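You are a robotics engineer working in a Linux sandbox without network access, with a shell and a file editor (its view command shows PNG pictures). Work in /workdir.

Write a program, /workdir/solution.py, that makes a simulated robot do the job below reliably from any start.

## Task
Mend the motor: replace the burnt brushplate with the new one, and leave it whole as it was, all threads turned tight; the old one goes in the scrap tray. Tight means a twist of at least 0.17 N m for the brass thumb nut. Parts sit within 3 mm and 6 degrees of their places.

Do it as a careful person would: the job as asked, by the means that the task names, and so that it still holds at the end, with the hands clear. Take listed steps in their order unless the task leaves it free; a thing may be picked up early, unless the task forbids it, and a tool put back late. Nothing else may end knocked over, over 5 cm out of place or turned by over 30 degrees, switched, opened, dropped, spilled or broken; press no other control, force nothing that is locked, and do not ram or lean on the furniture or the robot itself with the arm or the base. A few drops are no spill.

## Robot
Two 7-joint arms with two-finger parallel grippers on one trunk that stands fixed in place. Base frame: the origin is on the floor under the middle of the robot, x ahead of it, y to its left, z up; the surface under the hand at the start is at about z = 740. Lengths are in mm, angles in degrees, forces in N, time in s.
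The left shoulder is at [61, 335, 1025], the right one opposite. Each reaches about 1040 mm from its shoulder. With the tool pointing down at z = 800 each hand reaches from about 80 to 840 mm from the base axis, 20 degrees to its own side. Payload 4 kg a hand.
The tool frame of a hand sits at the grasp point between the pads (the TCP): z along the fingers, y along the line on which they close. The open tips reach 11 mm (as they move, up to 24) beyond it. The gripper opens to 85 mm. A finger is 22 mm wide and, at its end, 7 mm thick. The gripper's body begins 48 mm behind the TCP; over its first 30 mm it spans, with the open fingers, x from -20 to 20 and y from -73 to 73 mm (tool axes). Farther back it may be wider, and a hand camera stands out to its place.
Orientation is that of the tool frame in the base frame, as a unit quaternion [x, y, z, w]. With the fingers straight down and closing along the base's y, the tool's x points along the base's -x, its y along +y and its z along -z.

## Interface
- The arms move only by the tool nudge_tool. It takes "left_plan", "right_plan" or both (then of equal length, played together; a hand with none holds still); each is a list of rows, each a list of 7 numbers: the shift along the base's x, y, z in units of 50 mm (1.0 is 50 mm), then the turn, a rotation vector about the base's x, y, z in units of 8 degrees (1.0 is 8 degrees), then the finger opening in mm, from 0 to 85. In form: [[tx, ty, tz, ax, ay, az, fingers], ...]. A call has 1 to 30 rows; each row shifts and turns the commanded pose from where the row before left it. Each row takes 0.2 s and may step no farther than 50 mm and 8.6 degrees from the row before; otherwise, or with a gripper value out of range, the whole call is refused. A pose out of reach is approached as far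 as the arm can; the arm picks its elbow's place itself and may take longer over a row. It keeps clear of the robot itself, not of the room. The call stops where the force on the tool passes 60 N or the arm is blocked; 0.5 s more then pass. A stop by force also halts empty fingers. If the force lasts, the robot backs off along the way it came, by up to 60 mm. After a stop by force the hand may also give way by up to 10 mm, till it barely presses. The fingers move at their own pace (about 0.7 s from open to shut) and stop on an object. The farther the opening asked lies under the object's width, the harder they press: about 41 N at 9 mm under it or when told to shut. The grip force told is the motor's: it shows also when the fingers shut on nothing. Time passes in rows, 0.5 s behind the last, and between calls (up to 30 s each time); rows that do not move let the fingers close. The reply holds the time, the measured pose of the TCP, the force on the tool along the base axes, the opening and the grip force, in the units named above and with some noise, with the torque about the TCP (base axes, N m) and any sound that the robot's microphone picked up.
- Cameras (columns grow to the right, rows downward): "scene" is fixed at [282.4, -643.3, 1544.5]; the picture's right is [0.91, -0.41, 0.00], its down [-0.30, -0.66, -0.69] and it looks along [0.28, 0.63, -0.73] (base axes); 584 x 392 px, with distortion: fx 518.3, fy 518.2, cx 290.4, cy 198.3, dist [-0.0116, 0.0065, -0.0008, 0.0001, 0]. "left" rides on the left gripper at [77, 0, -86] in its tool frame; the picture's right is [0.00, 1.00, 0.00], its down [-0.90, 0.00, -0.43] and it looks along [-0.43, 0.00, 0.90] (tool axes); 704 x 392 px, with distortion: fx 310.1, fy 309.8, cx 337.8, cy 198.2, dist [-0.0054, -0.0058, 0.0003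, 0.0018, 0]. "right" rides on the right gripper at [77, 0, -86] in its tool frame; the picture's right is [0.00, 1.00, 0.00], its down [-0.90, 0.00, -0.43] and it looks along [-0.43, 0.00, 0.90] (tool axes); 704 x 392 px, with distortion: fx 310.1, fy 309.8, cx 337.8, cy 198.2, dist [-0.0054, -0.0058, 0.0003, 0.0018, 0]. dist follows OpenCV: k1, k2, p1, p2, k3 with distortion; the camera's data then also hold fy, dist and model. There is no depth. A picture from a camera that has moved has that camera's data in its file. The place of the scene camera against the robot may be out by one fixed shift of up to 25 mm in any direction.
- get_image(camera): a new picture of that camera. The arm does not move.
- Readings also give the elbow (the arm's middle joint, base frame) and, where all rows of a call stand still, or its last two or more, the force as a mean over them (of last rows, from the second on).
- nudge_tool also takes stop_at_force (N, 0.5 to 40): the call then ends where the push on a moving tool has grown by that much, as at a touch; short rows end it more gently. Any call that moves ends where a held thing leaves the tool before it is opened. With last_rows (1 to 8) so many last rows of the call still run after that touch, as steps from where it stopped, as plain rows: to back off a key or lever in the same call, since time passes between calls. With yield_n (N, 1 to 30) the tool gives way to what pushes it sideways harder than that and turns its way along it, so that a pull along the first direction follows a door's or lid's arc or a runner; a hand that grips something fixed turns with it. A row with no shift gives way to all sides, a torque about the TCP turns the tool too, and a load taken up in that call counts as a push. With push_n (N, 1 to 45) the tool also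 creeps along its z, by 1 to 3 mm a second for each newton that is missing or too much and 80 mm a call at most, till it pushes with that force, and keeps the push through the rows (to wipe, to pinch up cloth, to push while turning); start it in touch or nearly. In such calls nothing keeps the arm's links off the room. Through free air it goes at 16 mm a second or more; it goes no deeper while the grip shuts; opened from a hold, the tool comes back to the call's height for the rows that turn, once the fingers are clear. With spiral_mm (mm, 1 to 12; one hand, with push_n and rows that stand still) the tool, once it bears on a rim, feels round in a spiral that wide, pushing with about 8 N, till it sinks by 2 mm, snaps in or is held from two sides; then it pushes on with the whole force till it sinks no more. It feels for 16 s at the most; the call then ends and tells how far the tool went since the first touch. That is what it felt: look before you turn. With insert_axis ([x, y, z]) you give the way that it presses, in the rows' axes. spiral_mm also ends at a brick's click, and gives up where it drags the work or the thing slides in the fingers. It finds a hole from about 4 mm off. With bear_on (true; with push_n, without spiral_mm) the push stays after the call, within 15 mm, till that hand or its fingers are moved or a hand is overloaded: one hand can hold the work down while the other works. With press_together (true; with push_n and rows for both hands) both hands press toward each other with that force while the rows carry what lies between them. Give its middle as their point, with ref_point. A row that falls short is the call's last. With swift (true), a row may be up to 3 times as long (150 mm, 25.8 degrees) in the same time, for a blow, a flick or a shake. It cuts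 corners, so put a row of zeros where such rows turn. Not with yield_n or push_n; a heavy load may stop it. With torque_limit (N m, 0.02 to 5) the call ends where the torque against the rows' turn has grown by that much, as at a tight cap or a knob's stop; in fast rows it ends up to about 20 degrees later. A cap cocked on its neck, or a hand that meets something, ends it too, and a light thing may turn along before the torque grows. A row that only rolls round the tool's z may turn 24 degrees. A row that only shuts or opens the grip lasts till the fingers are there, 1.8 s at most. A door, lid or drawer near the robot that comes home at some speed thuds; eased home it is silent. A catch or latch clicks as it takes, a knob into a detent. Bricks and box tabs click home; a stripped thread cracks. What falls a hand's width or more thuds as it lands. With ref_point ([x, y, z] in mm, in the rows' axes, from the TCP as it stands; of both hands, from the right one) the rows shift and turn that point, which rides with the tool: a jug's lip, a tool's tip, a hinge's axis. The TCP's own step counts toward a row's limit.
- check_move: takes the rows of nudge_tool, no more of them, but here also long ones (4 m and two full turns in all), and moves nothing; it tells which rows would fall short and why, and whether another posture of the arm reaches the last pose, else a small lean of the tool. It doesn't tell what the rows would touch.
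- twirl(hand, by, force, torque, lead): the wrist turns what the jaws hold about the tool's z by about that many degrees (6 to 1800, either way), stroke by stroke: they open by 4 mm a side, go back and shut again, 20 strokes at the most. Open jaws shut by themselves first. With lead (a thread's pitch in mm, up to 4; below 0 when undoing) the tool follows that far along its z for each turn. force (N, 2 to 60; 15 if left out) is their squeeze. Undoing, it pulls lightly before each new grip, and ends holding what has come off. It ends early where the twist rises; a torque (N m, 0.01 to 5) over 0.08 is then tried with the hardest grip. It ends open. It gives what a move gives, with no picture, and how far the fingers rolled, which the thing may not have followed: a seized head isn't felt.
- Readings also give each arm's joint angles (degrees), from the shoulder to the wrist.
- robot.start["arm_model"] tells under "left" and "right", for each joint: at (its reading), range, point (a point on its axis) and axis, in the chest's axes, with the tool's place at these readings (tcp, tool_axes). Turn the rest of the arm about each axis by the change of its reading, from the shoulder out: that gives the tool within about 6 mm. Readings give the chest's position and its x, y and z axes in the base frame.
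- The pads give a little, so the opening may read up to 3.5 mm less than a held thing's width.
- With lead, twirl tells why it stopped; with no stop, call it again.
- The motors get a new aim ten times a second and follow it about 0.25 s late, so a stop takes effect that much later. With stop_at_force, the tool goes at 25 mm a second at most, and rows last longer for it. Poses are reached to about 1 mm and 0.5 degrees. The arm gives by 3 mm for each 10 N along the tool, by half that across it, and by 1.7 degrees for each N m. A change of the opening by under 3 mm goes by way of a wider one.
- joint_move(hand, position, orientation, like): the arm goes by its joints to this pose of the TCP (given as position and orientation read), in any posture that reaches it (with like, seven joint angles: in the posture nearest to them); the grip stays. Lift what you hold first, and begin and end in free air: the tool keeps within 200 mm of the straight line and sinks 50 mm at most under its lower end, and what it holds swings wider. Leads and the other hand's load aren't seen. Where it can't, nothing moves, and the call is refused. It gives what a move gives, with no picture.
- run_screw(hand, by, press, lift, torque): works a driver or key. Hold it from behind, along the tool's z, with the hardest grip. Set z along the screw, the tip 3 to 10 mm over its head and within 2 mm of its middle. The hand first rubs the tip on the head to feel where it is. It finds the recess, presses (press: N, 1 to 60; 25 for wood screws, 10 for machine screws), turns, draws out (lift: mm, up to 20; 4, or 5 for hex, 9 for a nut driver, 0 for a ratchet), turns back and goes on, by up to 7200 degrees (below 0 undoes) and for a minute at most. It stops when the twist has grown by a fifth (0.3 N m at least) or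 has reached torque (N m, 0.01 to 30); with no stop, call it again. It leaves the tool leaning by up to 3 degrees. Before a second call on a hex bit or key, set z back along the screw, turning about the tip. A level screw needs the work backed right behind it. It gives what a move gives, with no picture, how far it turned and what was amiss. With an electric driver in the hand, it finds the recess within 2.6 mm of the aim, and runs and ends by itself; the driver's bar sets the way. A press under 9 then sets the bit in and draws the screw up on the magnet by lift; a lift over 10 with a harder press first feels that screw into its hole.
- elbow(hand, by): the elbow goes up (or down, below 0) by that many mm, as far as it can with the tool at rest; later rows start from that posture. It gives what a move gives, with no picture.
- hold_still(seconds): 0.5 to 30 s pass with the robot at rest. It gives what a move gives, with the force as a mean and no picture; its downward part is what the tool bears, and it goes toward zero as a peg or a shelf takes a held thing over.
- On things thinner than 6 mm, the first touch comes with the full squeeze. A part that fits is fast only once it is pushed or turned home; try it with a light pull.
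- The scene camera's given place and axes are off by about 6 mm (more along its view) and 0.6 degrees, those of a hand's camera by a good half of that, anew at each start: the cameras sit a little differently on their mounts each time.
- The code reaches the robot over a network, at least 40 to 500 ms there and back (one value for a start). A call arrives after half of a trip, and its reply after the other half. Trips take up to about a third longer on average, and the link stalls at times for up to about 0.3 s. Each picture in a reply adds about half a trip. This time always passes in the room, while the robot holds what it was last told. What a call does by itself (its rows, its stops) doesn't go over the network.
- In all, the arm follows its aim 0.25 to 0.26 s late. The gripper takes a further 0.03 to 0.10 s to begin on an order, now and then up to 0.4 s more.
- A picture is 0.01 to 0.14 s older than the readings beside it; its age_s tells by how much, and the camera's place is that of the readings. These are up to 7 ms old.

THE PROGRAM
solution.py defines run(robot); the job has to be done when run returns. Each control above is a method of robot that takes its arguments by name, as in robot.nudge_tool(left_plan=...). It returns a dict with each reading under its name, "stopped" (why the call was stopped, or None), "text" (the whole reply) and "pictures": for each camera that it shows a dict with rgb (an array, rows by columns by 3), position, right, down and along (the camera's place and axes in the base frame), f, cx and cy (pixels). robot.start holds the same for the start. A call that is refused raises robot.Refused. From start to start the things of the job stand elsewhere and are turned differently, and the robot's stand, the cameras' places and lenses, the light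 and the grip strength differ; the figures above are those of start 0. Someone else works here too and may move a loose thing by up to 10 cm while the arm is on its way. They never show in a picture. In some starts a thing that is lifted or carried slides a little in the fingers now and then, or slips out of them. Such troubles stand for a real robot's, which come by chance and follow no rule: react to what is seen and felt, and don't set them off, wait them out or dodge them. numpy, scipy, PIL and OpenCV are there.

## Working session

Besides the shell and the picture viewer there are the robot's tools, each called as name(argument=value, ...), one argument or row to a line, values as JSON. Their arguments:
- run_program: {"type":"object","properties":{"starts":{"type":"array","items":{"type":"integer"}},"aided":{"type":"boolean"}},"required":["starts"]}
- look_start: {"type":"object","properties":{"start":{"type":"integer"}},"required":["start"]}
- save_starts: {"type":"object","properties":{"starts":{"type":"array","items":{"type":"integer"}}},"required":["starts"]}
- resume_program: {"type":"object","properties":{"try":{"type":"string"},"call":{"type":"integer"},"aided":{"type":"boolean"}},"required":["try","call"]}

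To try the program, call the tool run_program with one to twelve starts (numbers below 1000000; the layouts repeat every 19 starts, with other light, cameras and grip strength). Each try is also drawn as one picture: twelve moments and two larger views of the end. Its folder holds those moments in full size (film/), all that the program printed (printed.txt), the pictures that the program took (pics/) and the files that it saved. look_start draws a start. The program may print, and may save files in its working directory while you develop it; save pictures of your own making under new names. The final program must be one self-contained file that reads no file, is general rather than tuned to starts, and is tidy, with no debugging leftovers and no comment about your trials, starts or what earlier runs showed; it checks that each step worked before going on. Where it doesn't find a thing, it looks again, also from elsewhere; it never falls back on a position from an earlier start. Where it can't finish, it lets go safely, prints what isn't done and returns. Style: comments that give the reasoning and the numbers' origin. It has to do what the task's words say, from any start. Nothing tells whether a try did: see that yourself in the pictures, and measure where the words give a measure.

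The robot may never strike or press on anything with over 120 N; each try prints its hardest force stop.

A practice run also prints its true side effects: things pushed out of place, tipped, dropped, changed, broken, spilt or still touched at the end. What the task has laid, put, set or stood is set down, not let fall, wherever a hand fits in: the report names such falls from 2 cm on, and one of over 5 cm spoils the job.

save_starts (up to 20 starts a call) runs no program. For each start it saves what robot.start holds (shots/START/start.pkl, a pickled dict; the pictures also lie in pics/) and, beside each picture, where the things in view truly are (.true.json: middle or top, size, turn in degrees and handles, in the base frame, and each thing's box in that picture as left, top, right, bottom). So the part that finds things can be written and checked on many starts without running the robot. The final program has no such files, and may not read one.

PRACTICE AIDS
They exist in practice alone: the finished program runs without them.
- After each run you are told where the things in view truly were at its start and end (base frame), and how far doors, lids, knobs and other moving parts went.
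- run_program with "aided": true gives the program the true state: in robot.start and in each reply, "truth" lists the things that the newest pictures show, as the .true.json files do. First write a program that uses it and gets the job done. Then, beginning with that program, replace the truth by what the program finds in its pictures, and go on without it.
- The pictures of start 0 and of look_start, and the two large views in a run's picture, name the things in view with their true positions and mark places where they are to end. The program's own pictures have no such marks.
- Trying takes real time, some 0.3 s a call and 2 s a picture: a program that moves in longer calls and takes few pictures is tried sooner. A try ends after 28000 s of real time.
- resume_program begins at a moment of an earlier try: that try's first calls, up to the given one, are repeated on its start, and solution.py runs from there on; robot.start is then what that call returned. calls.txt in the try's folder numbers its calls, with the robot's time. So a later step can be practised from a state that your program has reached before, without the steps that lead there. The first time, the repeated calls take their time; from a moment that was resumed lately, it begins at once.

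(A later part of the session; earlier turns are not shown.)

```bash
cd /workdir && cat src/head.py src/arm.py
```

```text
"""Replaces the burnt brushplate of a motor that stands on the bench.

From the top the motor holds two brass thumb nuts, the cover, an insulating disc and the
brushplate, all threaded over two studs and the shaft. One arm takes them off and sets them
on the table, lays the burnt plate in the scrap tray and builds the motor up again round the
new one. The other arm only carries what lies out of the first one's reach.

The holes leave about a millimetre of play, less than a hand camera is off on its mount. So
the camera is first calibrated on the nuts, and each part is measured again in the fingers
before it goes down. Parts are found by fitting edge models of them to the pictures.

Lengths are in mm, angles in degrees, forces in N; places are in the base frame.
"""
import re

import cv2
import numpy as np
from scipy.optimize import least_squares
from scipy.spatial.transform import Rotation


# --------------------------------------------------------------------------- arms

class Trouble(Exception):
    """A step did not work; the message says what was seen or felt."""


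def wrap(angle, period=360.0):
    return (angle + period / 2) % period - period / 2


def heading(degrees):
    return np.array([np.cos(np.radians(degrees)), np.sin(np.radians(degrees)), 0.0])


def bearing(vector):
    return np.degrees(np.arctan2(vector[1], vector[0]))


def up(mm):
    return np.array([0.0, 0.0, mm])


def at_height(point, z):
    return np.array([point[0], point[1], z], float)


def flat_distance(a, b):
    return float(np.hypot(a[0] - b[0], a[1] - b[1]))


FINGERS_DOWN = Rotation.from_quat([0, 1, 0, 0])


def attitude(yaw, pitch=0.0, roll=0.0):
    """Tool orientation. At yaw 0 the camera is on the robot's side of the hand;
    a positive pitch leans the fingertips away from the camera."""
    return Rotation.from_euler('ZYX', [yaw, -pitch, roll], degrees=True) * FINGERS_DOWN


def angles_of(orientation):
    return (orientation * FINGERS_DOWN.inv()).as_euler('ZYX', degrees=True) * [1, -1, 1]


def angles_near(orientation, yaw):
    """The same with the yaw counted on through whole turns, to lie near the given one."""
    angles = angles_of(orientation)
    angles[0] = yaw + wrap(angles[0] - yaw)
    return angles


def tip_reach(opening):
    """How far the fingertips stand out beyond the TCP (felt on a flat surface)."""
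    return float(np.interp(opening, [12, 25, 31, 50, 68, 85], [24.3, 23.8, 23.1, 20.9, 16.7, 10.6]))


class Arm:
    """One arm, steered by absolute poses. Rows count from the commanded pose, which each move
    misses by a new small error. Correcting a single miss would only carry it into the next
    move, so the commanded pose is tracked here and drawn towards the readings by degrees."""

    WRIST = 309.5       # wrist centre behind the TCP (arm model)
    SPAN = 728.0        # shoulder to wrist centre: 735 at full stretch, less a margin
    FAST_MISS, SLOW_MISS = 1.4, 0.4     # scatter of the readings after a free and a feeling move

    def __init__(self, robot, name):
        self.robot, self.name = robot, name
        self.side = 1 if name == 'left' else -1
        self.shoulder = np.array([60.0, 335.0 * self.side, 1025.0])
        self.reply = robot.start
        self.opening = 85.0
        self.aim, self.doubt = self.position, self.FAST_MISS ** 2
        self.angles = angles_near(self.orientation, self.wound_yaw())
        self.posture, self.stuck = self.read('joint angles').tolist(), False
        self.shifts, self.mount_fix, self.calibrated = [], np.zeros(6), False
        self.load = None        # the part between the fingers

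    def read(self, key):
        return np.array(self.reply[f'{self.name}_{key}'], float)

    @property
    def position(self):
        return self.read('position')

    @property
    def orientation(self):
        return Rotation.from_quat(self.read('orientation'))

    @property
    def gap(self):
        return float(self.read('finger_gap'))

    @property
    def yaw(self):
        return self.angles[0]

    def carried(self, part):
        """The pose of the held part."""
        return Pose(self.position, self.orientation) * part.held

    def spare_reach(self, point, yaw=0.0, pitch=0.0):
        wrist = point - self.WRIST * attitude(yaw, pitch).apply([0, 0, 1])
        return self.SPAN - np.linalg.norm(wrist - self.shoulder)

    def within_reach(self, point):
        """The point, drawn in towards the shoulder as far as an upright hand needs it."""
        rise = point[2] + self.WRIST - self.shoulder[2]
        most = np.sqrt(self.SPAN ** 2 - rise ** 2)
        out = np.array(point, float) - at_height(self.shoulder, point[2])
        return point - out * max(0.0, 1 - most / np.linalg.norm(out))

    def wound_yaw(self):
        """The hand's yaw as the last joint tells it, which reads about 170 at the arm's bearing."""
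        return bearing(self.aim - self.shoulder) + self.side * (170 - self.read('joint angles')[6])

    def yaw_range(self, point):
        """Yaws that keep the last joint inside its +-175 degrees; the elbow gives way near the ends."""
        ends = bearing(point - self.shoulder) + self.side * np.array([6.0, 328.0])
        return ends.min(), ends.max()

    def unwound(self, yaw, point):
        """The same heading as a yaw inside the wrist's range, or None."""
        low, high = self.yaw_range(point)
        yaw = low + (yaw - low) % 360
        return yaw if yaw <= high else None

    def easy_yaw(self, point):
        """The yaw nearest to 'camera towards the robot' that the wrist allows."""
        return float(np.clip(0.0, *self.yaw_range(point)))

    def adopt_reading(self):
        self.aim, self.angles, self.doubt = self.position, angles_near(self.orientation, self.yaw), 1.0

    def track(self, scatter):
        """A Kalman step; `doubt` is the variance of the tracked pose, and grows with each move."""
        self.doubt += 0.15 ** 2
        gain = self.doubt / (self.doubt + scatter ** 2)
        self.aim, self.doubt = self.aim + gain * (self.position - self.aim), self.doubt * (1 - gain)

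    def plan(self, poses):
        """The rows that go through these (position, angles, opening) poses."""
        rows = []
        for (p0, a0, _), (p1, a1, opening) in zip([(self.aim, self.angles, None)] + poses, poses):
            turn = (attitude(*a1) * attitude(*a0).inv()).as_rotvec(degrees=True)
            rows.append([float(x) for x in (*np.round((p1 - p0) / 50, 9), *np.round(turn / 8, 9), opening)])
        return {self.name + '_plan': rows}

    def play(self, poses, **options):
        """Goes through the poses, one a row. Returns why it stopped early, or None."""
        for first in range(0, len(poses), 30):
            batch = poses[first:first + 30]
            path = [(self.aim, self.angles, self.opening)] + batch
            self.reply = self.robot.nudge_tool(**self.plan(batch), **options)
            stopped = self.reply['stopped']
            row = re.search(r'row (\d+)', stopped or '')
            last = min(int(row.group(1)), len(batch)) if row else len(batch)
            self.aim, self.angles, self.opening = path[last]
            if not stopped:
                continue
            # The reply tells where the commanded pose is left: on the row's line, or at the reading.
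            step = self.aim - path[last - 1][0]
            if "row's line" in stopped and step.any():
                self.aim = self.aim + step * ((self.position - self.aim) @ step) / (step @ step)
            else:
                self.adopt_reading()
            return stopped.split(';')[0]
        return None

    def line(self, to=None, yaw=None, pitch=0.0, roll=0.0, opening=None, step=45.0):
        """Poses of a straight move; without a yaw the orientation stays."""
        to = self.aim if to is None else np.array(to, float)
        angles = self.angles if yaw is None else np.array([yaw, pitch, roll], float)
        count = int(np.ceil(max(1.0, np.linalg.norm(to - self.aim) / step,
                                np.abs(angles - self.angles).sum() / 8.4)))
        return [(self.aim + (to - self.aim) * k, self.angles + (angles - self.angles) * k,
                 self.opening if opening is None else opening) for k in np.arange(1, count + 1) / count]

    def can_go(self, points, angles):
        poses = [(point, angles, self.opening) for point in points]
        return 'fall short' not in self.robot.check_move(**self.plan(poses))['text']

    def go(self, to=None, yaw=None, pitch=0.0, roll=0.0, opening=None, step=45.0):
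        """A move through free air, checked against the readings."""
        poses = self.line(to, yaw, pitch, roll, opening, step)
        goal, angles, opening = poses[-1]
        for _ in range(3):
            stopped = self.play(poses + poses[-1:])
            if stopped:
                raise Trouble(f'{self.name} arm {stopped}')
            askew = np.degrees((self.orientation * attitude(*angles).inv()).magnitude())
            if np.linalg.norm(self.position - goal) < 5 * self.FAST_MISS and askew < 2:
                self.track(self.FAST_MISS)
                return
            self.rest(2)
            self.adopt_reading()
            poses = self.line(goal, *angles, opening, step)
        self.stuck = True
        raise Trouble(f'{self.name} arm does not reach {np.round(goal)}')

    def is_contorted(self):
        """After leaning, the wrist may come back flipped over: the last joint is then half a turn out."""
        return self.stuck or abs(self.yaw - self.wound_yaw()) > 60

    def unwind(self, point):
        """Goes by the joints to this point, into the posture that the arm began in."""
        self.reply = self.robot.joint_move(hand=self.name, position=point.tolist(), like=self.posture,
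                                           orientation=attitude(self.easy_yaw(point)).as_quat().tolist())
        self.angles, self.stuck = np.array([self.easy_yaw(point), 0, 0]), False
        self.adopt_reading()

    def rest(self, rows=2, opening=None):
        """Stands still; the reply's force is then a mean."""
        self.play([(self.aim, self.angles, self.opening if opening is None else opening)] * rows)

    def feel(self, to, force, step=2.0):
        """A slow straight move that ends at a touch. Tells whether there was one."""
        stopped = self.play(self.line(to, step=step), stop_at_force=force)
        if stopped and 'force' not in stopped:
            raise Trouble(f'{self.name} arm {stopped}')
        if np.linalg.norm(self.read('wrist_force')) < 2.5:      # more would bend the arm
            self.track(self.SLOW_MISS)
        return bool(stopped)

    def twirl(self, by, torque):
        """Turns a nut with the hardest grip, and ends open. Tells whether the torque was reached."""
        self.reply = self.robot.twirl(hand=self.name, by=by, force=40, torque=torque, lead=float(np.sign(by)) * PITCH)
        self.adopt_reading()
        self.opening = self.gap
        return 'rose to the torque' in self.reply['text']

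    def view(self, picture):
        """A picture of this hand's camera, in the frame of the arm's readings. The camera's
        given place differs from these by a fixed shift, which each picture measures anew."""
        self.shifts.append(self.position - tool_by_camera(picture).origin)
        return View(picture, self.gap, np.mean(self.shifts, axis=0), self.mount_fix)

    def look(self):
        return self.view(self.robot.get_image(camera=self.name)['pictures'][self.name])

    def calibrate(self, views, sightings, marks, pose):
        """Fits the camera's mount to the pixels at which the same marks, of a part at a known
        height, were seen with the hand at several yaws. Returns the part's pose."""
        shift = np.mean(self.shifts, axis=0)
        views = [View(view.source, None, shift) for view in views]
        # The mount is good to about 3 mm and 0.4 degrees, a mark to about 0.2 pixels.
        prior = 0.2 / np.array([3, 3, 5, 0.4, 0.4, 0.4])

        def misfit(x):
            place = pose.nudged([x[6], x[7], 0, 0, 0, x[8]])
            for view in views:
                view.correct(x[:6])
            gaps = [view.project(place(marks)) - pixels for view, pixels in zip(views, sightings)]
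            return np.concatenate([x[:6] * prior, np.ravel(gaps)])

        best = least_squares(misfit, least_squares(misfit, np.zeros(9)).x, loss='soft_l1', f_scale=0.5)
        if np.percentile(np.abs(best.fun[6:]), 80) > 1.0:
            raise Trouble(f'the pictures of the {self.name} camera disagree')
        self.mount_fix, self.calibrated = best.x[:6], True
        return pose.nudged([best.x[6], best.x[7], 0, 0, 0, best.x[8]])
```

```bash
cd /workdir && cat src/job.py | head -520
```

```text
# ---------------------------------------------------------------------------- job

TRAVEL = 170.0      # TCP over the table: any held part then passes 6 mm or more over the motor
TRAY_FLOOR, TRAY_HALF = 4.0, 70.0
LEAFLET = 120.0     # the leaflet stands at least this far behind the motor's middle, and leans back
# The bare motor as upright blocks (x, y, half length, half width, corner radius, top): its
# body, the studs with the shaft, the base and the bracket behind.
MOTOR_BLOCKS = ((0, 0, 0, 0, 50, 88), (0, 0, 0, 38, 4, 108), (12, 0, 63, 70, 0, 7), (57, 0, 8, 62, 0, 68))
FALLEN = 35.0       # a nut tilted by more has tipped over: it does so from 19 degrees on


class Job:
    def __init__(self, robot):
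        self.robot = robot
        self.arms = [Arm(robot, 'left'), Arm(robot, 'right')]
        self.table = 740.0      # as the task gives it; a touch on the motor refines it
        self.views = [arm.view(robot.start['pictures'][arm.name]) for arm in self.arms]
        self.scene = View(robot.start['pictures']['scene'])
        self.active = self.worker = self.motor = self.tray = None
        self.parts, self.bad_spots = [], []

    # ---- getting about

    def use(self, arm):
        """Only one arm is over the work at a time; the other waits high at its own side."""
        if self.active is not arm:
            self.stand_back(self.other(arm))
            self.active = arm
        return arm

    def other(self, arm):
        return self.arms[arm is self.arms[0]]

    def aside(self, arm):
        return np.array([380.0, 400.0 * arm.side, self.table + 330])

    def stand_back(self, arm):
        if np.linalg.norm(arm.aim - self.aside(arm)) > 10:
            self.travel(arm, self.aside(arm), arm.easy_yaw(self.aside(arm)), 85.0)

    def rise(self, arm):
        """Up to travel height, ending upright and in the usual posture."""
        if not arm.stuck and (arm.aim[2] < self.table + TRAVEL - 2 or np.abs(arm.angles[1:]).max() > 5):
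            arm.go(arm.within_reach(at_height(arm.aim, max(arm.aim[2], self.table + TRAVEL))), arm.yaw, step=30)
        if arm.is_contorted():
            # A move by the joints may sink by 50 mm and swing wide, so it has to begin high up.
            for _ in range(4):
                arm.adopt_reading()
                easier = arm.yaw + 0.3 * arm.side * arm.read('joint angles')[6]
                arm.play(arm.line(arm.within_reach(at_height(arm.aim, self.aside(arm)[2])), easier, step=30))
                if arm.position[2] > self.aside(arm)[2] - 30:
                    return arm.unwind(self.aside(arm))
            raise Trouble(f'the {arm.name} arm cannot rise')

    def travel(self, arm, point, yaw, opening=None):
        """To travel height over a point."""
        self.rise(arm)
        arm.go(arm.within_reach(at_height(point, max(point[2], self.table + TRAVEL))), yaw, opening=opening)

    def approach(self, arm, point, yaw, opening=None):
        """To a point below travel height: directly if that is a small move, else from above."""
        if flat_distance(arm.aim, point) > 25 or abs(yaw - arm.yaw) > 15:
            self.travel(arm, point, yaw, opening)
        if np.linalg.norm(arm.aim - point) > 2 or abs(yaw - arm.yaw) > 1 or opening != arm.opening:
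            arm.go(point, yaw, opening=opening, step=30)

    def look(self, arm):
        self.views = self.views[-9:] + [arm.look()]
        return self.views[-1]

    def reaches(self, arm, point, height=75.0):
        return arm.spare_reach(at_height(point, self.table + height)) >= 0

    def arm_for(self, point):
        """The working arm if it can look at and handle a thing there, else the nearer one."""
        if self.reaches(self.worker, point):
            return self.worker
        return max(self.arms, key=lambda arm: arm.spare_reach(at_height(point, self.table + 75)))

    def over_motor(self, point):
        return flat_distance(point, self.motor.origin) < 52

    def cramp(self, part, tcp, angles, opening=None):
        """How badly the hand would crowd the things about this part; 0 with 10 mm to spare all round."""
        half = (opening or part.opening) / 2
        # The hand as balls (x, y, z, radius): fingers, linkage, body and camera, then the wrist.
        balls = np.array([(x, side * y, z, r) for side in (-1, 1) for x, y, z, r in (
            (0, half + 3, 11, 10), (0, half + 14, -22, 17), (0, 48, -63, 22), (0, 18, -63, 22), (77, 22, -100, 32))]
            + [(0, 0, -100, 38), (0, 0, -140, 44), (0, 0, -185, 48), (0, 0, -240, 55)])
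        into_motor = self.motor.inverse()
        centres, radii = (into_motor * Pose(tcp, attitude(*angles)))(balls[:, :3]), balls[:, 3]
        blocks = list(MOTOR_BLOCKS)
        for other in self.parts:
            if other is not part and not other.lost:
                x, y, z = into_motor(other.pose(up(other.shape.height / 2)))
                blocks.append((x, y, 0, 0, other.shape.radius, z + other.shape.height / 2))
        gaps = [0.9 * (LEAFLET + 0.45 * centres[:, 2] - centres[:, 0])]
        for x, y, half_x, half_y, radius, top in blocks:
            aside = np.linalg.norm(np.maximum(np.abs(centres[:, :2] - [x, y]) - [half_x, half_y], 0), axis=1) - radius
            gaps.append(np.hypot(np.maximum(aside, 0), np.maximum(centres[:, 2] - top, 0)))
        return float(np.linalg.norm(np.maximum(10 - (np.array(gaps) - radii), 0)))

    def choose_yaw(self, arm, part, tcp, yaws):
        """Of the headings that the wrist can take, the one with room, with the camera on the
        robot's side (no glare from there), and with little turning."""
        yaws = [y for y in (arm.unwound(yaw, tcp) for yaw in yaws) if y is not None]
        if not yaws:
            raise Trouble(f'the wrist cannot turn to the {part.name}')
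        return min(yaws, key=lambda yaw: 0.05 * abs(wrap(yaw)) + 0.01 * abs(yaw - arm.yaw) + (
            0 if self.over_motor(tcp) else 2 * self.cramp(part, tcp, [yaw])))

    def feel_height(self, arm, point):
        """The height of a surface that is expected at this point, by a touch with shut fingers."""
        tcp = point + up(tip_reach(0))
        arm.go(tcp + up(18), opening=0.0)
        arm.rest(3)
        if not arm.feel(tcp - up(12), 3.0, step=1.5):
            raise Trouble(f'nothing was felt at {np.round(point)}')
        height = arm.position[2] - tip_reach(0)
        arm.go(arm.aim + up(18))
        return height

    # ---- finding the motor

    def find_nut_pair(self, view, near, span):
        """Two brass rings on the motor's top, as far apart as its studs: right one first."""
        probe = Nut('nut', Pose(near))
        nuts = [view.fit(NUT, Pose(centre - up(NUT.height)), [3, 3, 5, 0, 0, 0])
                for centre in view.circles(at_height(near, self.table + NUT_TOP), span, NUT.radius, count=10)
                if probe.coloured(view, Pose(centre - up(NUT.height)))]
        return best_fit(((a, b), first + second) for a, first in nuts for b, second in nuts
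                        if min(first, second) > 0.55 and b.origin[1] > a.origin[1]
                        and abs(flat_distance(a.origin, b.origin) - 2 * STUDS[1]) < 9)[0]

    def find_motor(self):
        """Its blue base is looked for in the first pictures, the nearest patch first, since the
        leaflet behind shows blue too. A closer look for the two nuts decides."""
        middle = np.array([600, 0, self.table + 6])
        places = sorted((patch.mean(0) for view in self.views + [self.scene]
                         for patch in view.patches(middle, 400, 'blue', 700)), key=lambda place: place[0])
        places += [np.array([x, y, self.table]) for x in (560, 680) for y in (0, 170, -170)]
        tried = []
        for place in places:
            if any(flat_distance(place, other) < 60 for other in tried):
                continue
            tried.append(place)
            arm = self.use(max(self.arms, key=lambda a: a.spare_reach(at_height(place, self.table + TRAVEL))))
            # High enough to pass over the leaflet, which is 265 mm tall.
            lookout = arm.within_reach(at_height(place, self.table + 290) - [40, 0, 0])
            arm.go(lookout, arm.easy_yaw(lookout))
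            pair = self.find_nut_pair(self.look(arm), place, 140)
            if pair:
                right, left = (nut.origin for nut in pair)
                self.motor = Pose(at_height((right + left) / 2, self.table), yaw=bearing(left - right) - 90)
                self.list_parts()
                return
        raise Trouble('the motor was not found')

    def list_parts(self):
        """The motor's parts are in their seats; the pictures so far may show the new plate and the tray."""
        def in_motor(kind, name, y=0.0):
            home = self.motor * Pose([0, y, kind.seat])
            return kind(name, home, home)

        self.nuts = [in_motor(Nut, name, y) for name, y in zip(('right nut', 'left nut'), STUDS)]
        self.cover, self.disc = in_motor(Cover, 'cover'), in_motor(Disc, 'insulating disc')
        self.old, self.new = in_motor(BurntPlate, 'burnt brushplate'), in_motor(Plate, 'new brushplate')
        self.parts = [*self.nuts, self.cover, self.disc, self.old, self.new]
        found = best_fit(found for view in self.views
                         for found in self.new.search(view, self.motor.origin, 450, [(BODY, self.motor)]))[0]
        self.new.pose, self.new.lost = found or Pose(self.motor.origin - [120, 0, 0]), found is None
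        for view in self.views:
            self.note_tray(view, self.motor.origin, 450)

    def choose_worker(self):
        """One arm does all the work on the motor. It has to reach both studs, and is best the one
        that also reaches the tray and the new plate, so that these need no handing over."""
        def merit(arm):
            spare = min(arm.spare_reach(self.motor([0, y, TRAVEL])) for y in STUDS)
            things = sum(self.reaches(arm, pose.origin, 100) for pose in (self.tray, self.new.pose) if pose)
            return min(spare, 10), things, spare

        return max(self.arms, key=merit)

    def measure_motor(self):
        """Looks at the two nuts from all sides, which calibrates the camera and places the studs,
        and touches the cover's boss for the height."""
        arm = self.worker = self.use(self.choose_worker())
        views, sightings, middles = [], [], []
        for height, turn in ((215, 0), (165, 0), (165, 90), (165, 180), (165, 270)):
            point = arm.within_reach(self.motor(up(height)))
            arm.go(point, arm.unwound(arm.side * turn, point) if turn else arm.easy_yaw(point), opening=85.0)
            view = self.look(arm)
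            pair = self.find_nut_pair(view, self.motor.origin, 60)
            if pair:
                views.append(view)
                sightings.append(view.project(np.array([nut(up(NUT.height)) for nut in pair])))
                middles.append((pair[0].origin + pair[1].origin) / 2)
        if len(views) < 4:
            raise Trouble('the nuts were not seen from all sides')
        middle = np.mean(middles, axis=0)
        self.table = self.feel_height(arm, at_height(middle, self.table + BOSS_TOP)) - BOSS_TOP
        marks = np.array([[0, y, NUT_TOP] for y in STUDS])
        self.motor = arm.calibrate(views, sightings, marks, Pose(at_height(middle, self.table), yaw=self.motor.yaw))
        self.list_parts()

    # ---- finding loose things

    def note_tray(self, view, near, span):
        """Takes the tray's place from a red square of its size that shows whole."""
        for patch in view.patches(at_height(near, self.table + 16), span, 'red', 5000):
            centre, sides, turn = cv2.minAreaRect(patch[:, :2].astype(np.float32))
            if min(sides) > 2 * TRAY_HALF - 3 and max(sides) < 2 * TRAY_HALF + 22:
                self.tray = Pose([*centre, self.table + TRAY_FLOOR], yaw=turn)
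                return True
        return False

    def off_tray_middle(self, point):
        return np.abs(self.tray.inverse()(point)[:2]).max()

    def glimpse(self, view, part, near, span):
        """The part's pose, if the picture shows it within `span` of `near`: in its seat, on the
        table, in the tray or caught on top of the motor."""
        seated = flat_distance(near, part.home.origin) < span and part.seated(view)
        if seated:
            return seated

        def plausible(pose):
            """There are two nuts, and the leaflet behind the motor shows pictures of more."""
            return not isinstance(part, Nut) or pose.origin[0] < self.motor.origin[0] + LEAFLET and all(
                nut is part or nut.lost or flat_distance(pose(up(13)), nut.pose(up(13))) > 18 for nut in self.nuts)

        def search(*where):
            return [found for found in part.search(view, *where) if plausible(found[0])]

        finds = search(at_height(near, self.table), span, [(BODY, self.motor)])
        if flat_distance(near, self.tray.origin) < span + TRAY_HALF:
            finds = [found for found in finds if self.off_tray_middle(found[0].origin) > TRAY_HALF]
            finds += search(self.tray.origin, TRAY_HALF)
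        if not finds and flat_distance(near, self.motor.origin) < span + 45:
            finds = [found for z in np.arange(0, part.entry + 5, 4.5)
                     for found in search(self.motor(up(part.seat + z)), 50)]
        return best_fit(finds)[0]

    def confirm(self, view, part, span):
        """Takes the part's pose from a picture that should show it."""
        found = self.glimpse(view, part, part.pose.origin, span)
        if found is None:
            part.lost = True
            raise Trouble(f'the {part.name} is not seen where it should be')
        part.pose = found

    def lookouts(self, near):
        """Pictures, and what they look at: the last known place, then all over the bench."""
        grid = [self.motor.origin + [x, y, 0] for x in (-190, 0) for y in (-290, -130, 130, 290)]
        for place in [near] + sorted(grid, key=lambda place: flat_distance(place, near)):
            arm = self.use(self.arm_for(place))
            point = arm.within_reach(at_height(place, self.table + 235) - [25, 0, 0])
            self.travel(arm, point, arm.easy_yaw(point), 85.0)
            yield self.look(arm), place

    def hunt(self, part):
        for view, place in self.lookouts(part.pose.origin):
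            self.note_tray(view, place, 260)
            found = self.glimpse(view, part, place, 260)
            if found:
                part.pose, part.lost = found, False
                return
        raise Trouble(f'the {part.name} was not found')

    def find_missing(self):
        if self.tray is None and not any(self.note_tray(*sight, 260) for sight in self.lookouts(self.motor.origin)):
            raise Trouble('the scrap tray was not found')
        for part in self.parts:
            if part.lost:
                self.hunt(part)

    def calibrate_on(self, arm, part):
        """The helping arm's camera is calibrated on the first part that it has to take."""
        radius, z = part.rim
        marks = np.array([[0, -radius, z], [0, radius, z]])
        point = arm.within_reach(part.pose.origin + up(TRAVEL - 15))
        self.travel(arm, point, arm.easy_yaw(point), 85.0)
        views, sightings = [], []
        for turn in (0, 110, 220):
            arm.go(point, arm.easy_yaw(point) + arm.side * turn)
            view = self.look(arm)
            self.confirm(view, part, 25)
            views.append(view)
            sightings.append(view.project(view.fit(part.shape, part.pose, [2, 2, 6, 0, 0, part.yaw_slack / 2])[0](marks)))
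        part.pose = arm.calibrate(views, sightings, marks, part.pose)

    def free_spots(self, part, arms):
        """Bare places on the table in front of the motor that these arms reach, the best first."""
        radius = part.shape.radius
        things = [(other.pose.origin, other.shape.radius) for other in self.parts if other is not part]
        things += [(self.motor.origin, 75), (self.tray.origin, 1.35 * TRAY_HALF)] + [(spot, 20) for spot in self.bad_spots]
        rated = []
        for x in range(-250, -59, 10):
            for y in range(-240, 241, 10):
                spot = self.motor.origin + [x, y, 0]
                room = min(flat_distance(spot, place) - size - radius for place, size in things)
                if room > 25 and all(self.reaches(arm, spot, TRAVEL) for arm in arms):
                    # Room for the open fingers matters most, then a short way.
                    rated.append((np.hypot(x, y) - 4 * min(room, 55), x, y))
        spots = [self.motor.origin + [x, y, 0] for _, x, y in sorted(rated)]
        arm = self.active
        for aside in (None, 200, -200):
            if aside:       # past the held part
                point = arm.within_reach(self.motor.origin + [-150, aside, 260])
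                self.travel(arm, point, arm.easy_yaw(point))
                self.look(arm)
            yield from (spot for spot in spots if self.is_bare(spot, radius + 12))
        raise Trouble(f'there is no free place for the {part.name}')

    def is_bare(self, spot, radius):
        """By the newest picture that shows the place: plain grey, without edges."""
        for view in reversed(self.views):
            points, colour, shown = view.plan(spot, radius, 3.0)
            inside = np.linalg.norm(points - spot, axis=-1) <= radius
            raised = self.motor(up(50))     # the body, lifted to the nuts' top, stands for the whole motor
            if shown[inside].all() and not BODY.hides(points[inside] - raised, view.eye - raised, 5.0).any():
                slope = np.hypot(*np.gradient(colour.mean(-1)))[inside]
                return has_tint(colour[inside], 'grey').mean() > 0.98 and slope.max() < 0.05
        return False

    # ---- handling

    def sight(self, arm, part, onward=None):
        """Brings the hand over the part, turned for the grip, and measures it from there.
        Returns the yaw for the grip, one from which the wrist can also turn to `onward`."""
        grips = [g for g in part.grips if onward is None or arm.unwound(onward.yaw + g, onward.origin) is not None]
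        for _ in range(4):
            before = part.pose
            yaw = self.choose_yaw(arm, part, before(up(part.hold)), [before.yaw + g for g in grips])
            point = before.origin + up(part.shape.height + 50)
            if self.cramp(part, point, [yaw], 85.0):
                point[2] = max(point[2], self.table + NUT_TOP + 20)
            self.approach(arm, arm.within_reach(point), yaw, 85.0)
            self.confirm(self.look(arm), part, 2 * part.shape.radius)
            turn = wrap(part.pose.yaw - before.yaw)
            if flat_distance(part.pose.origin, before.origin) < 8 and abs(turn) < 10:
                return yaw + turn
        raise Trouble(f'the {part.name} does not lie still')

    def grip_point(self, part):
        tcp = part.pose(up(part.hold))
        if isinstance(part, Nut) and self.over_motor(tcp):
            # The fingertips sweep across the cover's boss, and have to stay over it.
            tcp[2] = max(tcp[2], self.table + BOSS_TOP + 3 + tip_reach(part.width))
        return tcp

    def note_grip(self, arm, part):
        if abs(arm.gap - part.width + 0.5) > 3.0:
            raise Trouble(f'the fingers shut to {arm.gap:.0f} mm on the {part.name}')
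        part.held = Pose(arm.position, arm.orientation).inverse() * part.pose
        part.held.origin[1] = 0.0       # the fingers centre it
        arm.load = part

    def close_on(self, arm, part, tcp, angles):
        """Goes down round the part, along the fingers, and shuts them on it."""
        above = tcp - attitude(*angles).apply(up(part.clearance))
        if not self.over_motor(tcp) and self.cramp(part, tcp, angles):
            arm.go(at_height(above, arm.aim[2]), *angles, part.opening)
            if arm.feel(above, 6.0, step=5.0):
                raise Trouble(f'there is no room for the hand at the {part.name}')
        arm.go(above, *angles, part.opening, step=20)
        arm.rest(2)
        if arm.feel(tcp, 6.0, step=4.0):
            if arm.position[2] > tcp[2] + 4:
                raise Trouble(f'the fingers met something on the way down to the {part.name}')
            arm.go(arm.aim + up(2))
        arm.rest(1, opening=0.0)
        arm.rest(2)
        self.note_grip(arm, part)

    def grip(self, arm, part, yaw):
        """The usual grip: from above, the fingers along the part's axis."""
        lean = Rotation.from_rotvec(np.cross(up(1), part.pose.axis))
        self.close_on(arm, part, self.grip_point(part), angles_near(lean * attitude(yaw), yaw))

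    def holds(self, arm, part):
        return arm.gap > part.width - 4 and arm.read('grip_force') > 10

    def check_hold(self, arm, part):
        if not self.holds(arm, part):
            raise Trouble(f'the {part.name} has slipped out of the fingers')

    def lift(self, arm, part):
        """Straight up, slowly till the part is off the studs or the table."""
        free = self.table + (part.seat + part.entry + 4 if self.over_motor(arm.aim) else 14)
        way = free - arm.carried(part).origin[2]
        if way > 0 and arm.feel(arm.aim + up(way), 20.0, step=4.0):
            raise Trouble(f'the {part.name} does not come up')
        self.check_hold(arm, part)
        self.rise(arm)
        self.check_hold(arm, part)

    def take(self, arm, part, onward=None):
        self.use(arm)
        if not arm.calibrated:
            self.calibrate_on(arm, part)
        for _ in range(6):
            yaw = self.sight(arm, part, onward)
            if not self.is_awkward(part, yaw):
                self.grip(arm, part, yaw)
                return self.lift(arm, part)
            self.take_aslant(arm, part)
            self.stand_up(arm, part)
        raise Trouble(f'the {part.name} does not stay upright')

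    def fetch(self, arm, part, onward=None):
        """Gets a part into this hand, by way of the other one if it lies out of reach."""
        place = part.pose.origin
        first = self.worker if self.over_motor(place) else arm if self.reaches(arm, place) else self.other(arm)
        if first is not arm:
            self.take(first, part)
            self.park(first, part, self.arms)
        self.take(arm, part, onward)

    def measure_hold(self, arm, part):
        """Sees how the part sits in the fingers now. Tells whether it could."""
        self.check_hold(arm, part)
        view = arm.look()
        guess = view.tool * part.held
        level, support = view.fit(part.shape, guess, [2, 2, 0, 0, 0, part.yaw_slack / 2])
        pose, free_support = best_fit(
            view.fit(part.shape, guess.nudged([*view.tool.turn.apply([x, 0, z]), 0, 0, 0]),
                     [3, 3, 3, 3, 3, part.yaw_slack / 2], reaches=(7, 5, 3, 2, 2))
            for x, z in ((0, 0), (-4, 0), (4, 0), (0, 5)))
        # Height and tilt are seen less well than the fingers keep them: only a clear change counts.
        change = np.degrees((pose.turn * level.turn.inv()).magnitude())
        if abs(pose.origin[2] - level.origin[2]) < 1.2 and change < 2.5 or free_support < support + 0.03:
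            pose, free_support = level, support
        if free_support < 0.8 * part.least_support:
            return False
        part.held = view.tool.inverse() * pose
        return True

    def tool_for(self, part, place, yaw):
        """TCP and angles that give the held part this pose; `yaw` is near the hand's yaw there."""
        tool = place * part.held.inverse()
        return tool.origin, angles_near(tool.turn, yaw)

    def turned_with(self, part, origin, yaw):
        """The level pose that the held part has at a place when the hand has this yaw."""
        return Pose(origin, yaw=(Pose(origin, attitude(yaw)) * part.held).yaw)

    def release(self, arm, part, pose):
        """Opens, and draws the fingers back till they are clear of the part."""
        arm.rest(1, opening=part.opening)
        arm.rest(1)
        part.pose, part.held, arm.load = pose, None, None
        arm.go(arm.aim - arm.orientation.apply(up(part.clearance)), step=8)

    def set_down(self, arm, part, spot):
        """Stands the held part on a level place and lets go once that bears it. If it touches
        too early, it may have slid in the fingers, so it is measured once more."""
        yaw = self.choose_yaw(arm, part, spot + up(part.hold), arm.yaw + np.arange(0, 360, 15))
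        self.travel(arm, spot, yaw)
        for _ in range(2):
            seen = self.measure_hold(arm, part)
            place = self.turned_with(part, spot, yaw)
            tcp, angles = self.tool_for(part, place, yaw)
            arm.go(tcp + up(46), *angles, step=30)      # over the tallest loose thing
            touched = arm.feel(tcp + up(4), 4.0, step=5.0) or arm.feel(tcp - up(8), 2.5, step=1.0)
            self.check_hold(arm, part)
            if touched and (arm.position[2] < tcp[2] + 3.5 or not seen):
                return self.release(arm, part, place)
            arm.go(tcp + up(46), step=15)
        self.bad_spots.append(spot)
        raise Trouble(f'the {part.name} found no footing at the expected height')

    def park(self, arm, part, arms=None):
        """Sets the held part aside, where these arms reach it, and sees that it lies there."""
        self.set_down(arm, part, next(self.free_spots(part, arms or [arm])))
        arm.go(arm.aim + up(25), opening=85.0)
        self.confirm(self.look(arm), part, 30)

    def thread(self, arm, part, home, yaw, sink=0.0):
        """Lowers the held part over the studs or the shaft, to `sink` mm over its seat. The holes
        leave about a millimetre of play, so misses are followed by tries a millimetre aside."""
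        tries = [(0, 0)] * 2 + [(r, a) for r, count in ((1.1, 6), (2.1, 10)) for a in np.arange(count) * 360 / count]
        self.travel(arm, home.origin, yaw)
        for number, (aside, direction) in enumerate(tries):
            if number in (0, 1, 5, 9, 13) and not self.measure_hold(arm, part):
                raise Trouble(f'the {part.name} is not seen in the fingers')
            tcp, angles = self.tool_for(part, home.nudged([*aside * heading(direction), 0, 0, 0]), yaw)
            arm.go(tcp + up(part.entry + 6), *angles, step=10)
            arm.feel(tcp + up(max(part.entry - 5, sink - 1)), 4.0, step=1.5)
            self.check_hold(arm, part)
            if arm.position[2] - tcp[2] < part.entry - 2.5:
                break
            arm.go(arm.aim + up(4), step=4)
        else:
            raise Trouble(f'the {part.name} does not go on')
        for force, short in ((7.0, 1.0), (9.0, 1.0), (12.0, 1.0), (15.0, 2.0)):
            arm.feel(at_height(arm.aim, tcp[2] + sink - 2.5), force, step=2.0)
            self.check_hold(arm, part)
            if arm.position[2] - tcp[2] < sink + short:
                return
            # It rubs: give way to the side push (the arm yields 0.15 mm a newton).
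            arm.rest(3)
            arm.go(arm.aim + np.clip(0.2 * arm.read('wrist_force') * [1, 1, 0], -0.8, 0.8) + up(0.5))
        raise Trouble(f'the {part.name} stops short of its seat')

    # ---- a nut that has fallen over, or right beside the motor
    # The hand cannot lie flat on the table. So it takes the nut leaning up to 30 degrees to its
    # camera's side and sets it down leaning up to 55 degrees the other way; the camera and the
    # gripper's body then each stay some 25 mm over the table.

    def is_awkward(self, part, yaw):
        tcp = self.grip_point(part)
        return isinstance(part, Nut) and (
            part.pose.tilt > FALLEN or not self.over_motor(tcp) and self.cramp(part, tcp, [yaw]) > 8)

    def round_head(self, head, yaw, pitch):
        """The TCP with the fingertips up to 10 mm past the middle of a nut's head; the corner
        of a tip, 11 mm from its middle, has to stay 2 mm over the table."""
        room = head[2] - self.table - 2 - 11 * abs(np.sin(np.radians(pitch)))
```

```bash
cd /workdir && sed -n 520,830p src/job.py
```

```text
        room = head[2] - self.table - 2 - 11 * abs(np.sin(np.radians(pitch)))
        depth = min(10.0, room / np.cos(np.radians(pitch)))
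        return head - attitude(yaw, pitch).apply(up(tip_reach(Nut.width) - depth))

    def righting(self, axis):
        """For a nut with this axis in the tool frame: the pitch that brings it nearest to
        upright, and the tilt that is then left."""
        pitch = np.clip(wrap(45 - np.degrees(np.arctan2(axis[0], -axis[2]))) - 45, -55, 30)
        return pitch, np.degrees(np.arccos(min(1.0, attitude(0, pitch).apply(axis)[2])))

    def lean_over(self, arm, tcp, yaw, pitch):
        """Brings the hand over a place and leans it, if the arm can go down there so."""
        above = at_height(tcp, max(tcp[2] + 40, self.table + NUT_TOP))
        if arm.spare_reach(above, yaw, pitch) < 0:
            return False
        self.travel(arm, tcp, yaw)
        if not arm.can_go([above, tcp], [yaw, pitch]):
            return False
        arm.go(above, yaw, pitch)
        return True

    def take_aslant(self, arm, nut):
        """Takes the nut by its head, with the lean that has room and helps most to right it.
        An upside-down nut's head lies too low for more than 20 degrees."""
        head, upside_down = nut.pose(nut.head), nut.pose.tilt > 180 - FALLEN
        lying = nut.pose.tilt > FALLEN and not upside_down
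        yaws = [arm.unwound(bearing(nut.pose.axis) + turn, head) for turn in range(0, 360, 90 if lying else 20)]
        leans = [(yaw, pitch) for yaw in yaws if yaw is not None
                 for pitch in (range(-20, 21, 10) if upside_down else range(-30, 31, 15))]

        def cost(lean):
            left = self.righting(attitude(*lean).inv().apply(nut.pose.axis))[1]
            return self.cramp(nut, self.round_head(head, *lean), lean) + 0.2 * left + 0.002 * abs(lean[0] - arm.yaw)

        for lean in sorted(leans, key=cost)[:12]:
            tcp = self.round_head(head, *lean)
            if self.lean_over(arm, tcp, *lean):
                self.close_on(arm, nut, tcp, (*lean, 0.0))
                return self.lift(arm, nut)
        raise Trouble(f'the hand cannot get at the {nut.name}')

    def stand_up(self, arm, nut):
        """Sets the held nut down in the open: upright if the hand can lean far enough (it stands
        from 8 degrees off), else on its side, to be taken again."""
        pitch, left = self.righting(nut.held.axis)
        if 8 < left < 70:
            pitch = min((pitch - 70 + left, pitch + 70 - left), key=abs)
        for spot in self.free_spots(nut, [arm]):
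            # The hand leans out to its arm's own side, where the wrist bends most freely.
            for yaw in bearing(spot - arm.shoulder) + arm.side * np.array([105, 135, 75, 165]):
                tcp = spot + nut.head - attitude(yaw, pitch).apply(nut.held(nut.head))
                leans = [(yaw, pitch)] + [(yaw, 30), (yaw + 180, 30)] * int(left > 8)     # also for the next go
                if not any(self.cramp(nut, tcp - up(14), lean) for lean in leans) and self.lean_over(arm, tcp, yaw, pitch):
                    arm.go(tcp + up(30), step=30)
                    if not arm.feel(tcp + up(6), 4.0, step=4.0):
                        arm.feel(tcp - up(16), 2.5, step=1.0)
                    self.check_hold(arm, nut)
                    self.release(arm, nut, arm.carried(nut))
                    return self.rise(arm)

    # ---- the nuts

    def stroke_ends(self, nut):
        """The yaws between which the wrist turns a nut, a little inside its range."""
        high = self.worker.yaw_range(nut.home.origin)[1]
        return high - 312, high

    def stroke(self, nut, to_yaw, pull=0.0, **options):
        """Turns a gripped nut about its stud, following the thread and pulling by `pull` mm more."""
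        arm, first = self.worker, self.worker.yaw
        axis = at_height(nut.home.origin, arm.aim[2])
        step = 24.0 if np.abs(arm.angles[1:]).max() < 0.5 else 8.4      # only a pure roll may be quick
        turns = np.linspace(0, to_yaw - first, int(np.ceil(abs(to_yaw - first) / step)) + 1)[1:]
        poses = [(Pose(axis, yaw=turn)(arm.aim - axis)
                  + up(max(PITCH * turn / 360, -nut.raised) + pull * min(1.0, abs(turn) / 48)),
                  arm.angles + [turn, 0, 0], 0.0) for turn in turns]
        stopped = arm.play(poses + poses[-1:] * 2, **options)
        nut.put_on_stud(nut.raised + PITCH * (arm.yaw - first) / 360)
        self.check_hold(arm, nut)
        return stopped

    def regrip(self, nut, yaw):
        """Opens, turns the empty hand back and grips the nut again."""
        arm = self.worker
        arm.rest(1, opening=nut.opening)
        nut.held = arm.load = None
        if np.abs(arm.angles[1:]).max() >= 0.5:
            arm.go(self.grip_point(nut), arm.yaw)
        start, angles, tcp = arm.aim, arm.angles, self.grip_point(nut)
        count = int(abs(yaw - arm.yaw) // 24) + 1
        poses = [(start + (tcp - start) * k, angles + (np.array([yaw, 0, 0]) - angles) * k, nut.opening)
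                 for k in np.arange(1, count + 1) / count]
        stopped = arm.play(poses + [(*poses[-1][:2], 0.0)])
        if stopped:
            raise Trouble(f'turning back round the {nut.name}: {stopped}')
        arm.aim = at_height(arm.aim, arm.position[2])       # long rolls let the height drift
        self.note_grip(arm, nut)

    def grip_on_stud(self, nut, yaw):
        arm = self.use(self.worker)
        nut.put_on_stud(nut.raised)
        self.approach(arm, arm.within_reach(nut.pose(up(nut.hold + 25))), yaw, nut.opening)
        self.grip(arm, nut, yaw)

    def undo(self, nut):
        """Unscrews a nut. It leaves the thread only if it is pulled meanwhile, so the hand leads
        the thread by 3 mm (some 5 N); it is off when that pull is gone and it comes up freely."""
        arm, (low, high) = self.worker, self.stroke_ends(nut)
        self.grip_on_stud(nut, low)
        for _ in range(11):
            stopped = self.stroke(nut, high, pull=3.0)
            if stopped:
                raise Trouble(f'undoing the {nut.name}: {stopped}')
            way = nut.home.origin[2] + nut.entry + 4 - arm.carried(nut).origin[2]
            if (arm.read('wrist_force')[2] > -2.0 or nut.raised > THREAD - 0.01) \
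                    and not arm.feel(arm.aim + up(way), 4.0, step=1.5):
                nut.pose = arm.carried(nut)
                return self.lift(arm, nut)
            self.regrip(nut, low)
        # The pads have slipped on it all along; the twirl grips harder.
        nut.put_on_stud(0.0)
        self.regrip(nut, (low + high) / 2)
        arm.twirl(-90, 1.0)
        self.release(arm, nut, nut.pose)
        raise Trouble(f'the {nut.name} does not come off')

    def run_down(self, nut):
        """Turns the gripped nut down till the twist rises, or for one stroke beyond the end of
        the thread, since weak pads slip before it does. Lets go of it then."""
        arm, (low, high) = self.worker, self.stroke_ends(nut)
        push = 0.8      # starts the thread
        while True:
            was_down = nut.raised < 0.01
            stopped = self.stroke(nut, low, pull=-push, torque_limit=0.22)
            # A stop in mid-thread may be a jolt: it counts only if a fresh stroke stops at once.
            if was_down or stopped and (nut.raised < 1.0 or high - arm.yaw < 30):
                return self.release(arm, nut, nut.pose)
            self.regrip(nut, high)
            push = 0.0

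    def tighten(self, nut):
        """Twists with 0.3 N m, well over the 0.17 asked, or with 0.24 if the pads slip before
        that. A jolt can pass for the torque, so it has to be reached twice running."""
        arm, yaw = self.worker, sum(self.stroke_ends(nut)) / 2 + 60
        self.grip_on_stud(nut, yaw)
        reached = []
        for torque in (0.3, 0.3, 0.3, 0.24, 0.24, 0.24, 0.24):
            reached.append(arm.twirl(120, torque))
            if reached[-2:] == [True, True]:
                return self.release(arm, nut, nut.home)
            self.regrip(nut, yaw)
        raise Trouble(f'the {nut.name} does not draw tight')

    # ---- the steps; each may be begun again after trouble

    def remove(self, part):
        """Takes a part off the motor and sets it on the table."""
        if isinstance(part, Nut) and part.on_stud():
            self.undo(part)
        elif self.over_motor(part.pose.origin):
            self.take(self.worker, part)
        else:
            return
        self.park(self.worker, part)

    def note_way_round(self):
        """The new plate is to go in the same way round as the burnt one sits."""
        self.sight(self.use(self.worker), self.old)
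        if not self.old.is_home():
            raise Trouble('the burnt brushplate is not seen in its seat')
        self.new.home = self.old.home = self.old.pose

    def check_tray(self, arm):
        """Looks at the tray again, past the held plate, from one side of it or the other."""
        near = self.tray.origin
        yaw = arm.easy_yaw(near)
        for side, back in ((1, 0), (-1, 0), (1, 110), (-1, 110), (1, -110)):
            point = at_height(near, self.table + 200) + side * 190 * heading(yaw + 90) - back * heading(yaw)
            point = arm.within_reach(point)
            self.travel(arm, point, arm.easy_yaw(point))
            if self.note_tray(self.look(arm), near, 260):
                return
        raise Trouble('the scrap tray is not seen')

    def is_scrapped(self):
        # Lying flat, the plate has 24 mm of room to each side in the tray.
        return self.off_tray_middle(self.old.pose.origin) < 24 and self.old.pose.tilt < 4

    def scrap(self):
        if self.is_scrapped():
            return
        arm = self.arm_for(self.tray.origin)
        self.fetch(arm, self.old)
        self.check_tray(arm)
        if not self.reaches(arm, self.tray.origin):
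            raise Trouble(f'the tray is out of reach of the {arm.name} arm')
        self.set_down(arm, self.old, self.tray.origin)
        self.rise(arm)
        view = self.look(arm)
        self.note_tray(view, self.tray.origin, 150)
        self.confirm(view, self.old, 40)
        if not self.is_scrapped():
            raise Trouble('the burnt brushplate does not lie flat in the tray')

    def install(self, part):
        arm = self.worker
        if part.is_home() and abs(wrap(part.pose.yaw - part.home.yaw)) < 6:
            return
        self.fetch(arm, part, part.home)
        yaw = arm.unwound(angles_of((part.home * part.held.inverse()).turn)[0], part.home.origin)
        if yaw is None:
            raise Trouble(f'the wrist cannot turn the {part.name} to its place')
        self.thread(arm, part, part.home, yaw)
        self.release(arm, part, part.home)
        arm.go(arm.within_reach(part.home(up(part.shape.height + 50))), opening=85.0)
        if not part.seated(self.look(arm)):
            part.lost = True
            raise Trouble(f'the {part.name} is not seen in its seat')

    def screw_on(self, nut):
        arm, high = self.worker, self.stroke_ends(nut)[1]
        if nut.on_stud():
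            self.grip_on_stud(nut, high)
        else:
            self.fetch(arm, nut)
            self.thread(arm, nut, self.turned_with(nut, nut.home.origin, high), high, sink=THREAD)
            nut.put_on_stud(THREAD)
        self.run_down(nut)
        # A nut that is stuck above its seat is not forced, but taken off and started anew.
        proud = self.feel_height(arm, nut.home(up(NUT.height))) - self.table - NUT_TOP
        if proud > 2.0:
            nut.put_on_stud(proud)
            self.remove(nut)
            raise Trouble(f'the {nut.name} stopped {proud:.1f} mm above its seat')
        nut.put_on_stud(0.0)
        self.tighten(nut)

    def steps(self):
        yield 'find the motor', self.find_motor
        yield 'measure the motor', self.measure_motor
        yield 'find the new brushplate and the scrap tray', self.find_missing
        for part in (*self.nuts, self.cover, self.disc):
            yield f'take off the {part.name}', lambda: self.remove(part)
        yield 'see how the burnt brushplate sits', self.note_way_round
        yield 'put the burnt brushplate in the scrap tray', self.scrap
        for part in (self.new, self.disc, self.cover):
            yield f'fit the {part.name}', lambda: self.install(part)
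        for nut in self.nuts:
            yield f'screw on the {nut.name}', lambda: self.screw_on(nut)

    # ---- trouble

    def free_hand(self):
        """What is still held is set aside, or left on its stud. The hand then goes up open."""
        arm = self.active
        part = arm.load
        arm.rest(3)
        if part and not self.holds(arm, part):
            carried = arm.carried(part)
            part.pose, part.lost = Pose(carried.origin, yaw=carried.yaw), True
            part.held = arm.load = None
        elif isinstance(part, Nut) and part.on_stud():
            self.release(arm, part, part.pose)
        elif part:
            self.lift(arm, part)
            (self.stand_up if part.held.tilt < 168 and isinstance(part, Nut) else self.park)(arm, part)
        if arm.opening < 30:
            arm.rest(1, opening=float(np.clip(arm.gap + 12, 30, 85)))
        self.rise(arm)

    def let_go(self):
        """The last resort: a held part is lowered till something bears it."""
        arm = self.active
        if arm.load:
            arm.feel(at_height(arm.aim, self.table + 15), 4.0, step=3.0)
            self.release(arm, arm.load, arm.load.pose)

    def attempt(self, name, *actions):
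        """Tells whether all went well. A fault in one picture or move must not end the job."""
        try:
            for action in actions:
                action()
        except Exception as trouble:
            print(f'{name}: {trouble}')
            return False
        return True

    def run(self):
        for name, step in self.steps():
            recovery = [self.free_hand, self.find_missing] if self.worker and self.worker.calibrated else []
            if not (self.attempt(name, step) or any(self.attempt(name, *recovery, step) for _ in range(7))):
                print(f'Not done: {name}, and all that follows it.')
                if recovery and not self.attempt('set the part aside', self.free_hand):
                    self.attempt('let go', self.let_go)
                break
        for arm in self.arms:
            self.attempt('stand back', lambda: self.stand_back(arm))


def run(robot):
    Job(robot).run()
```

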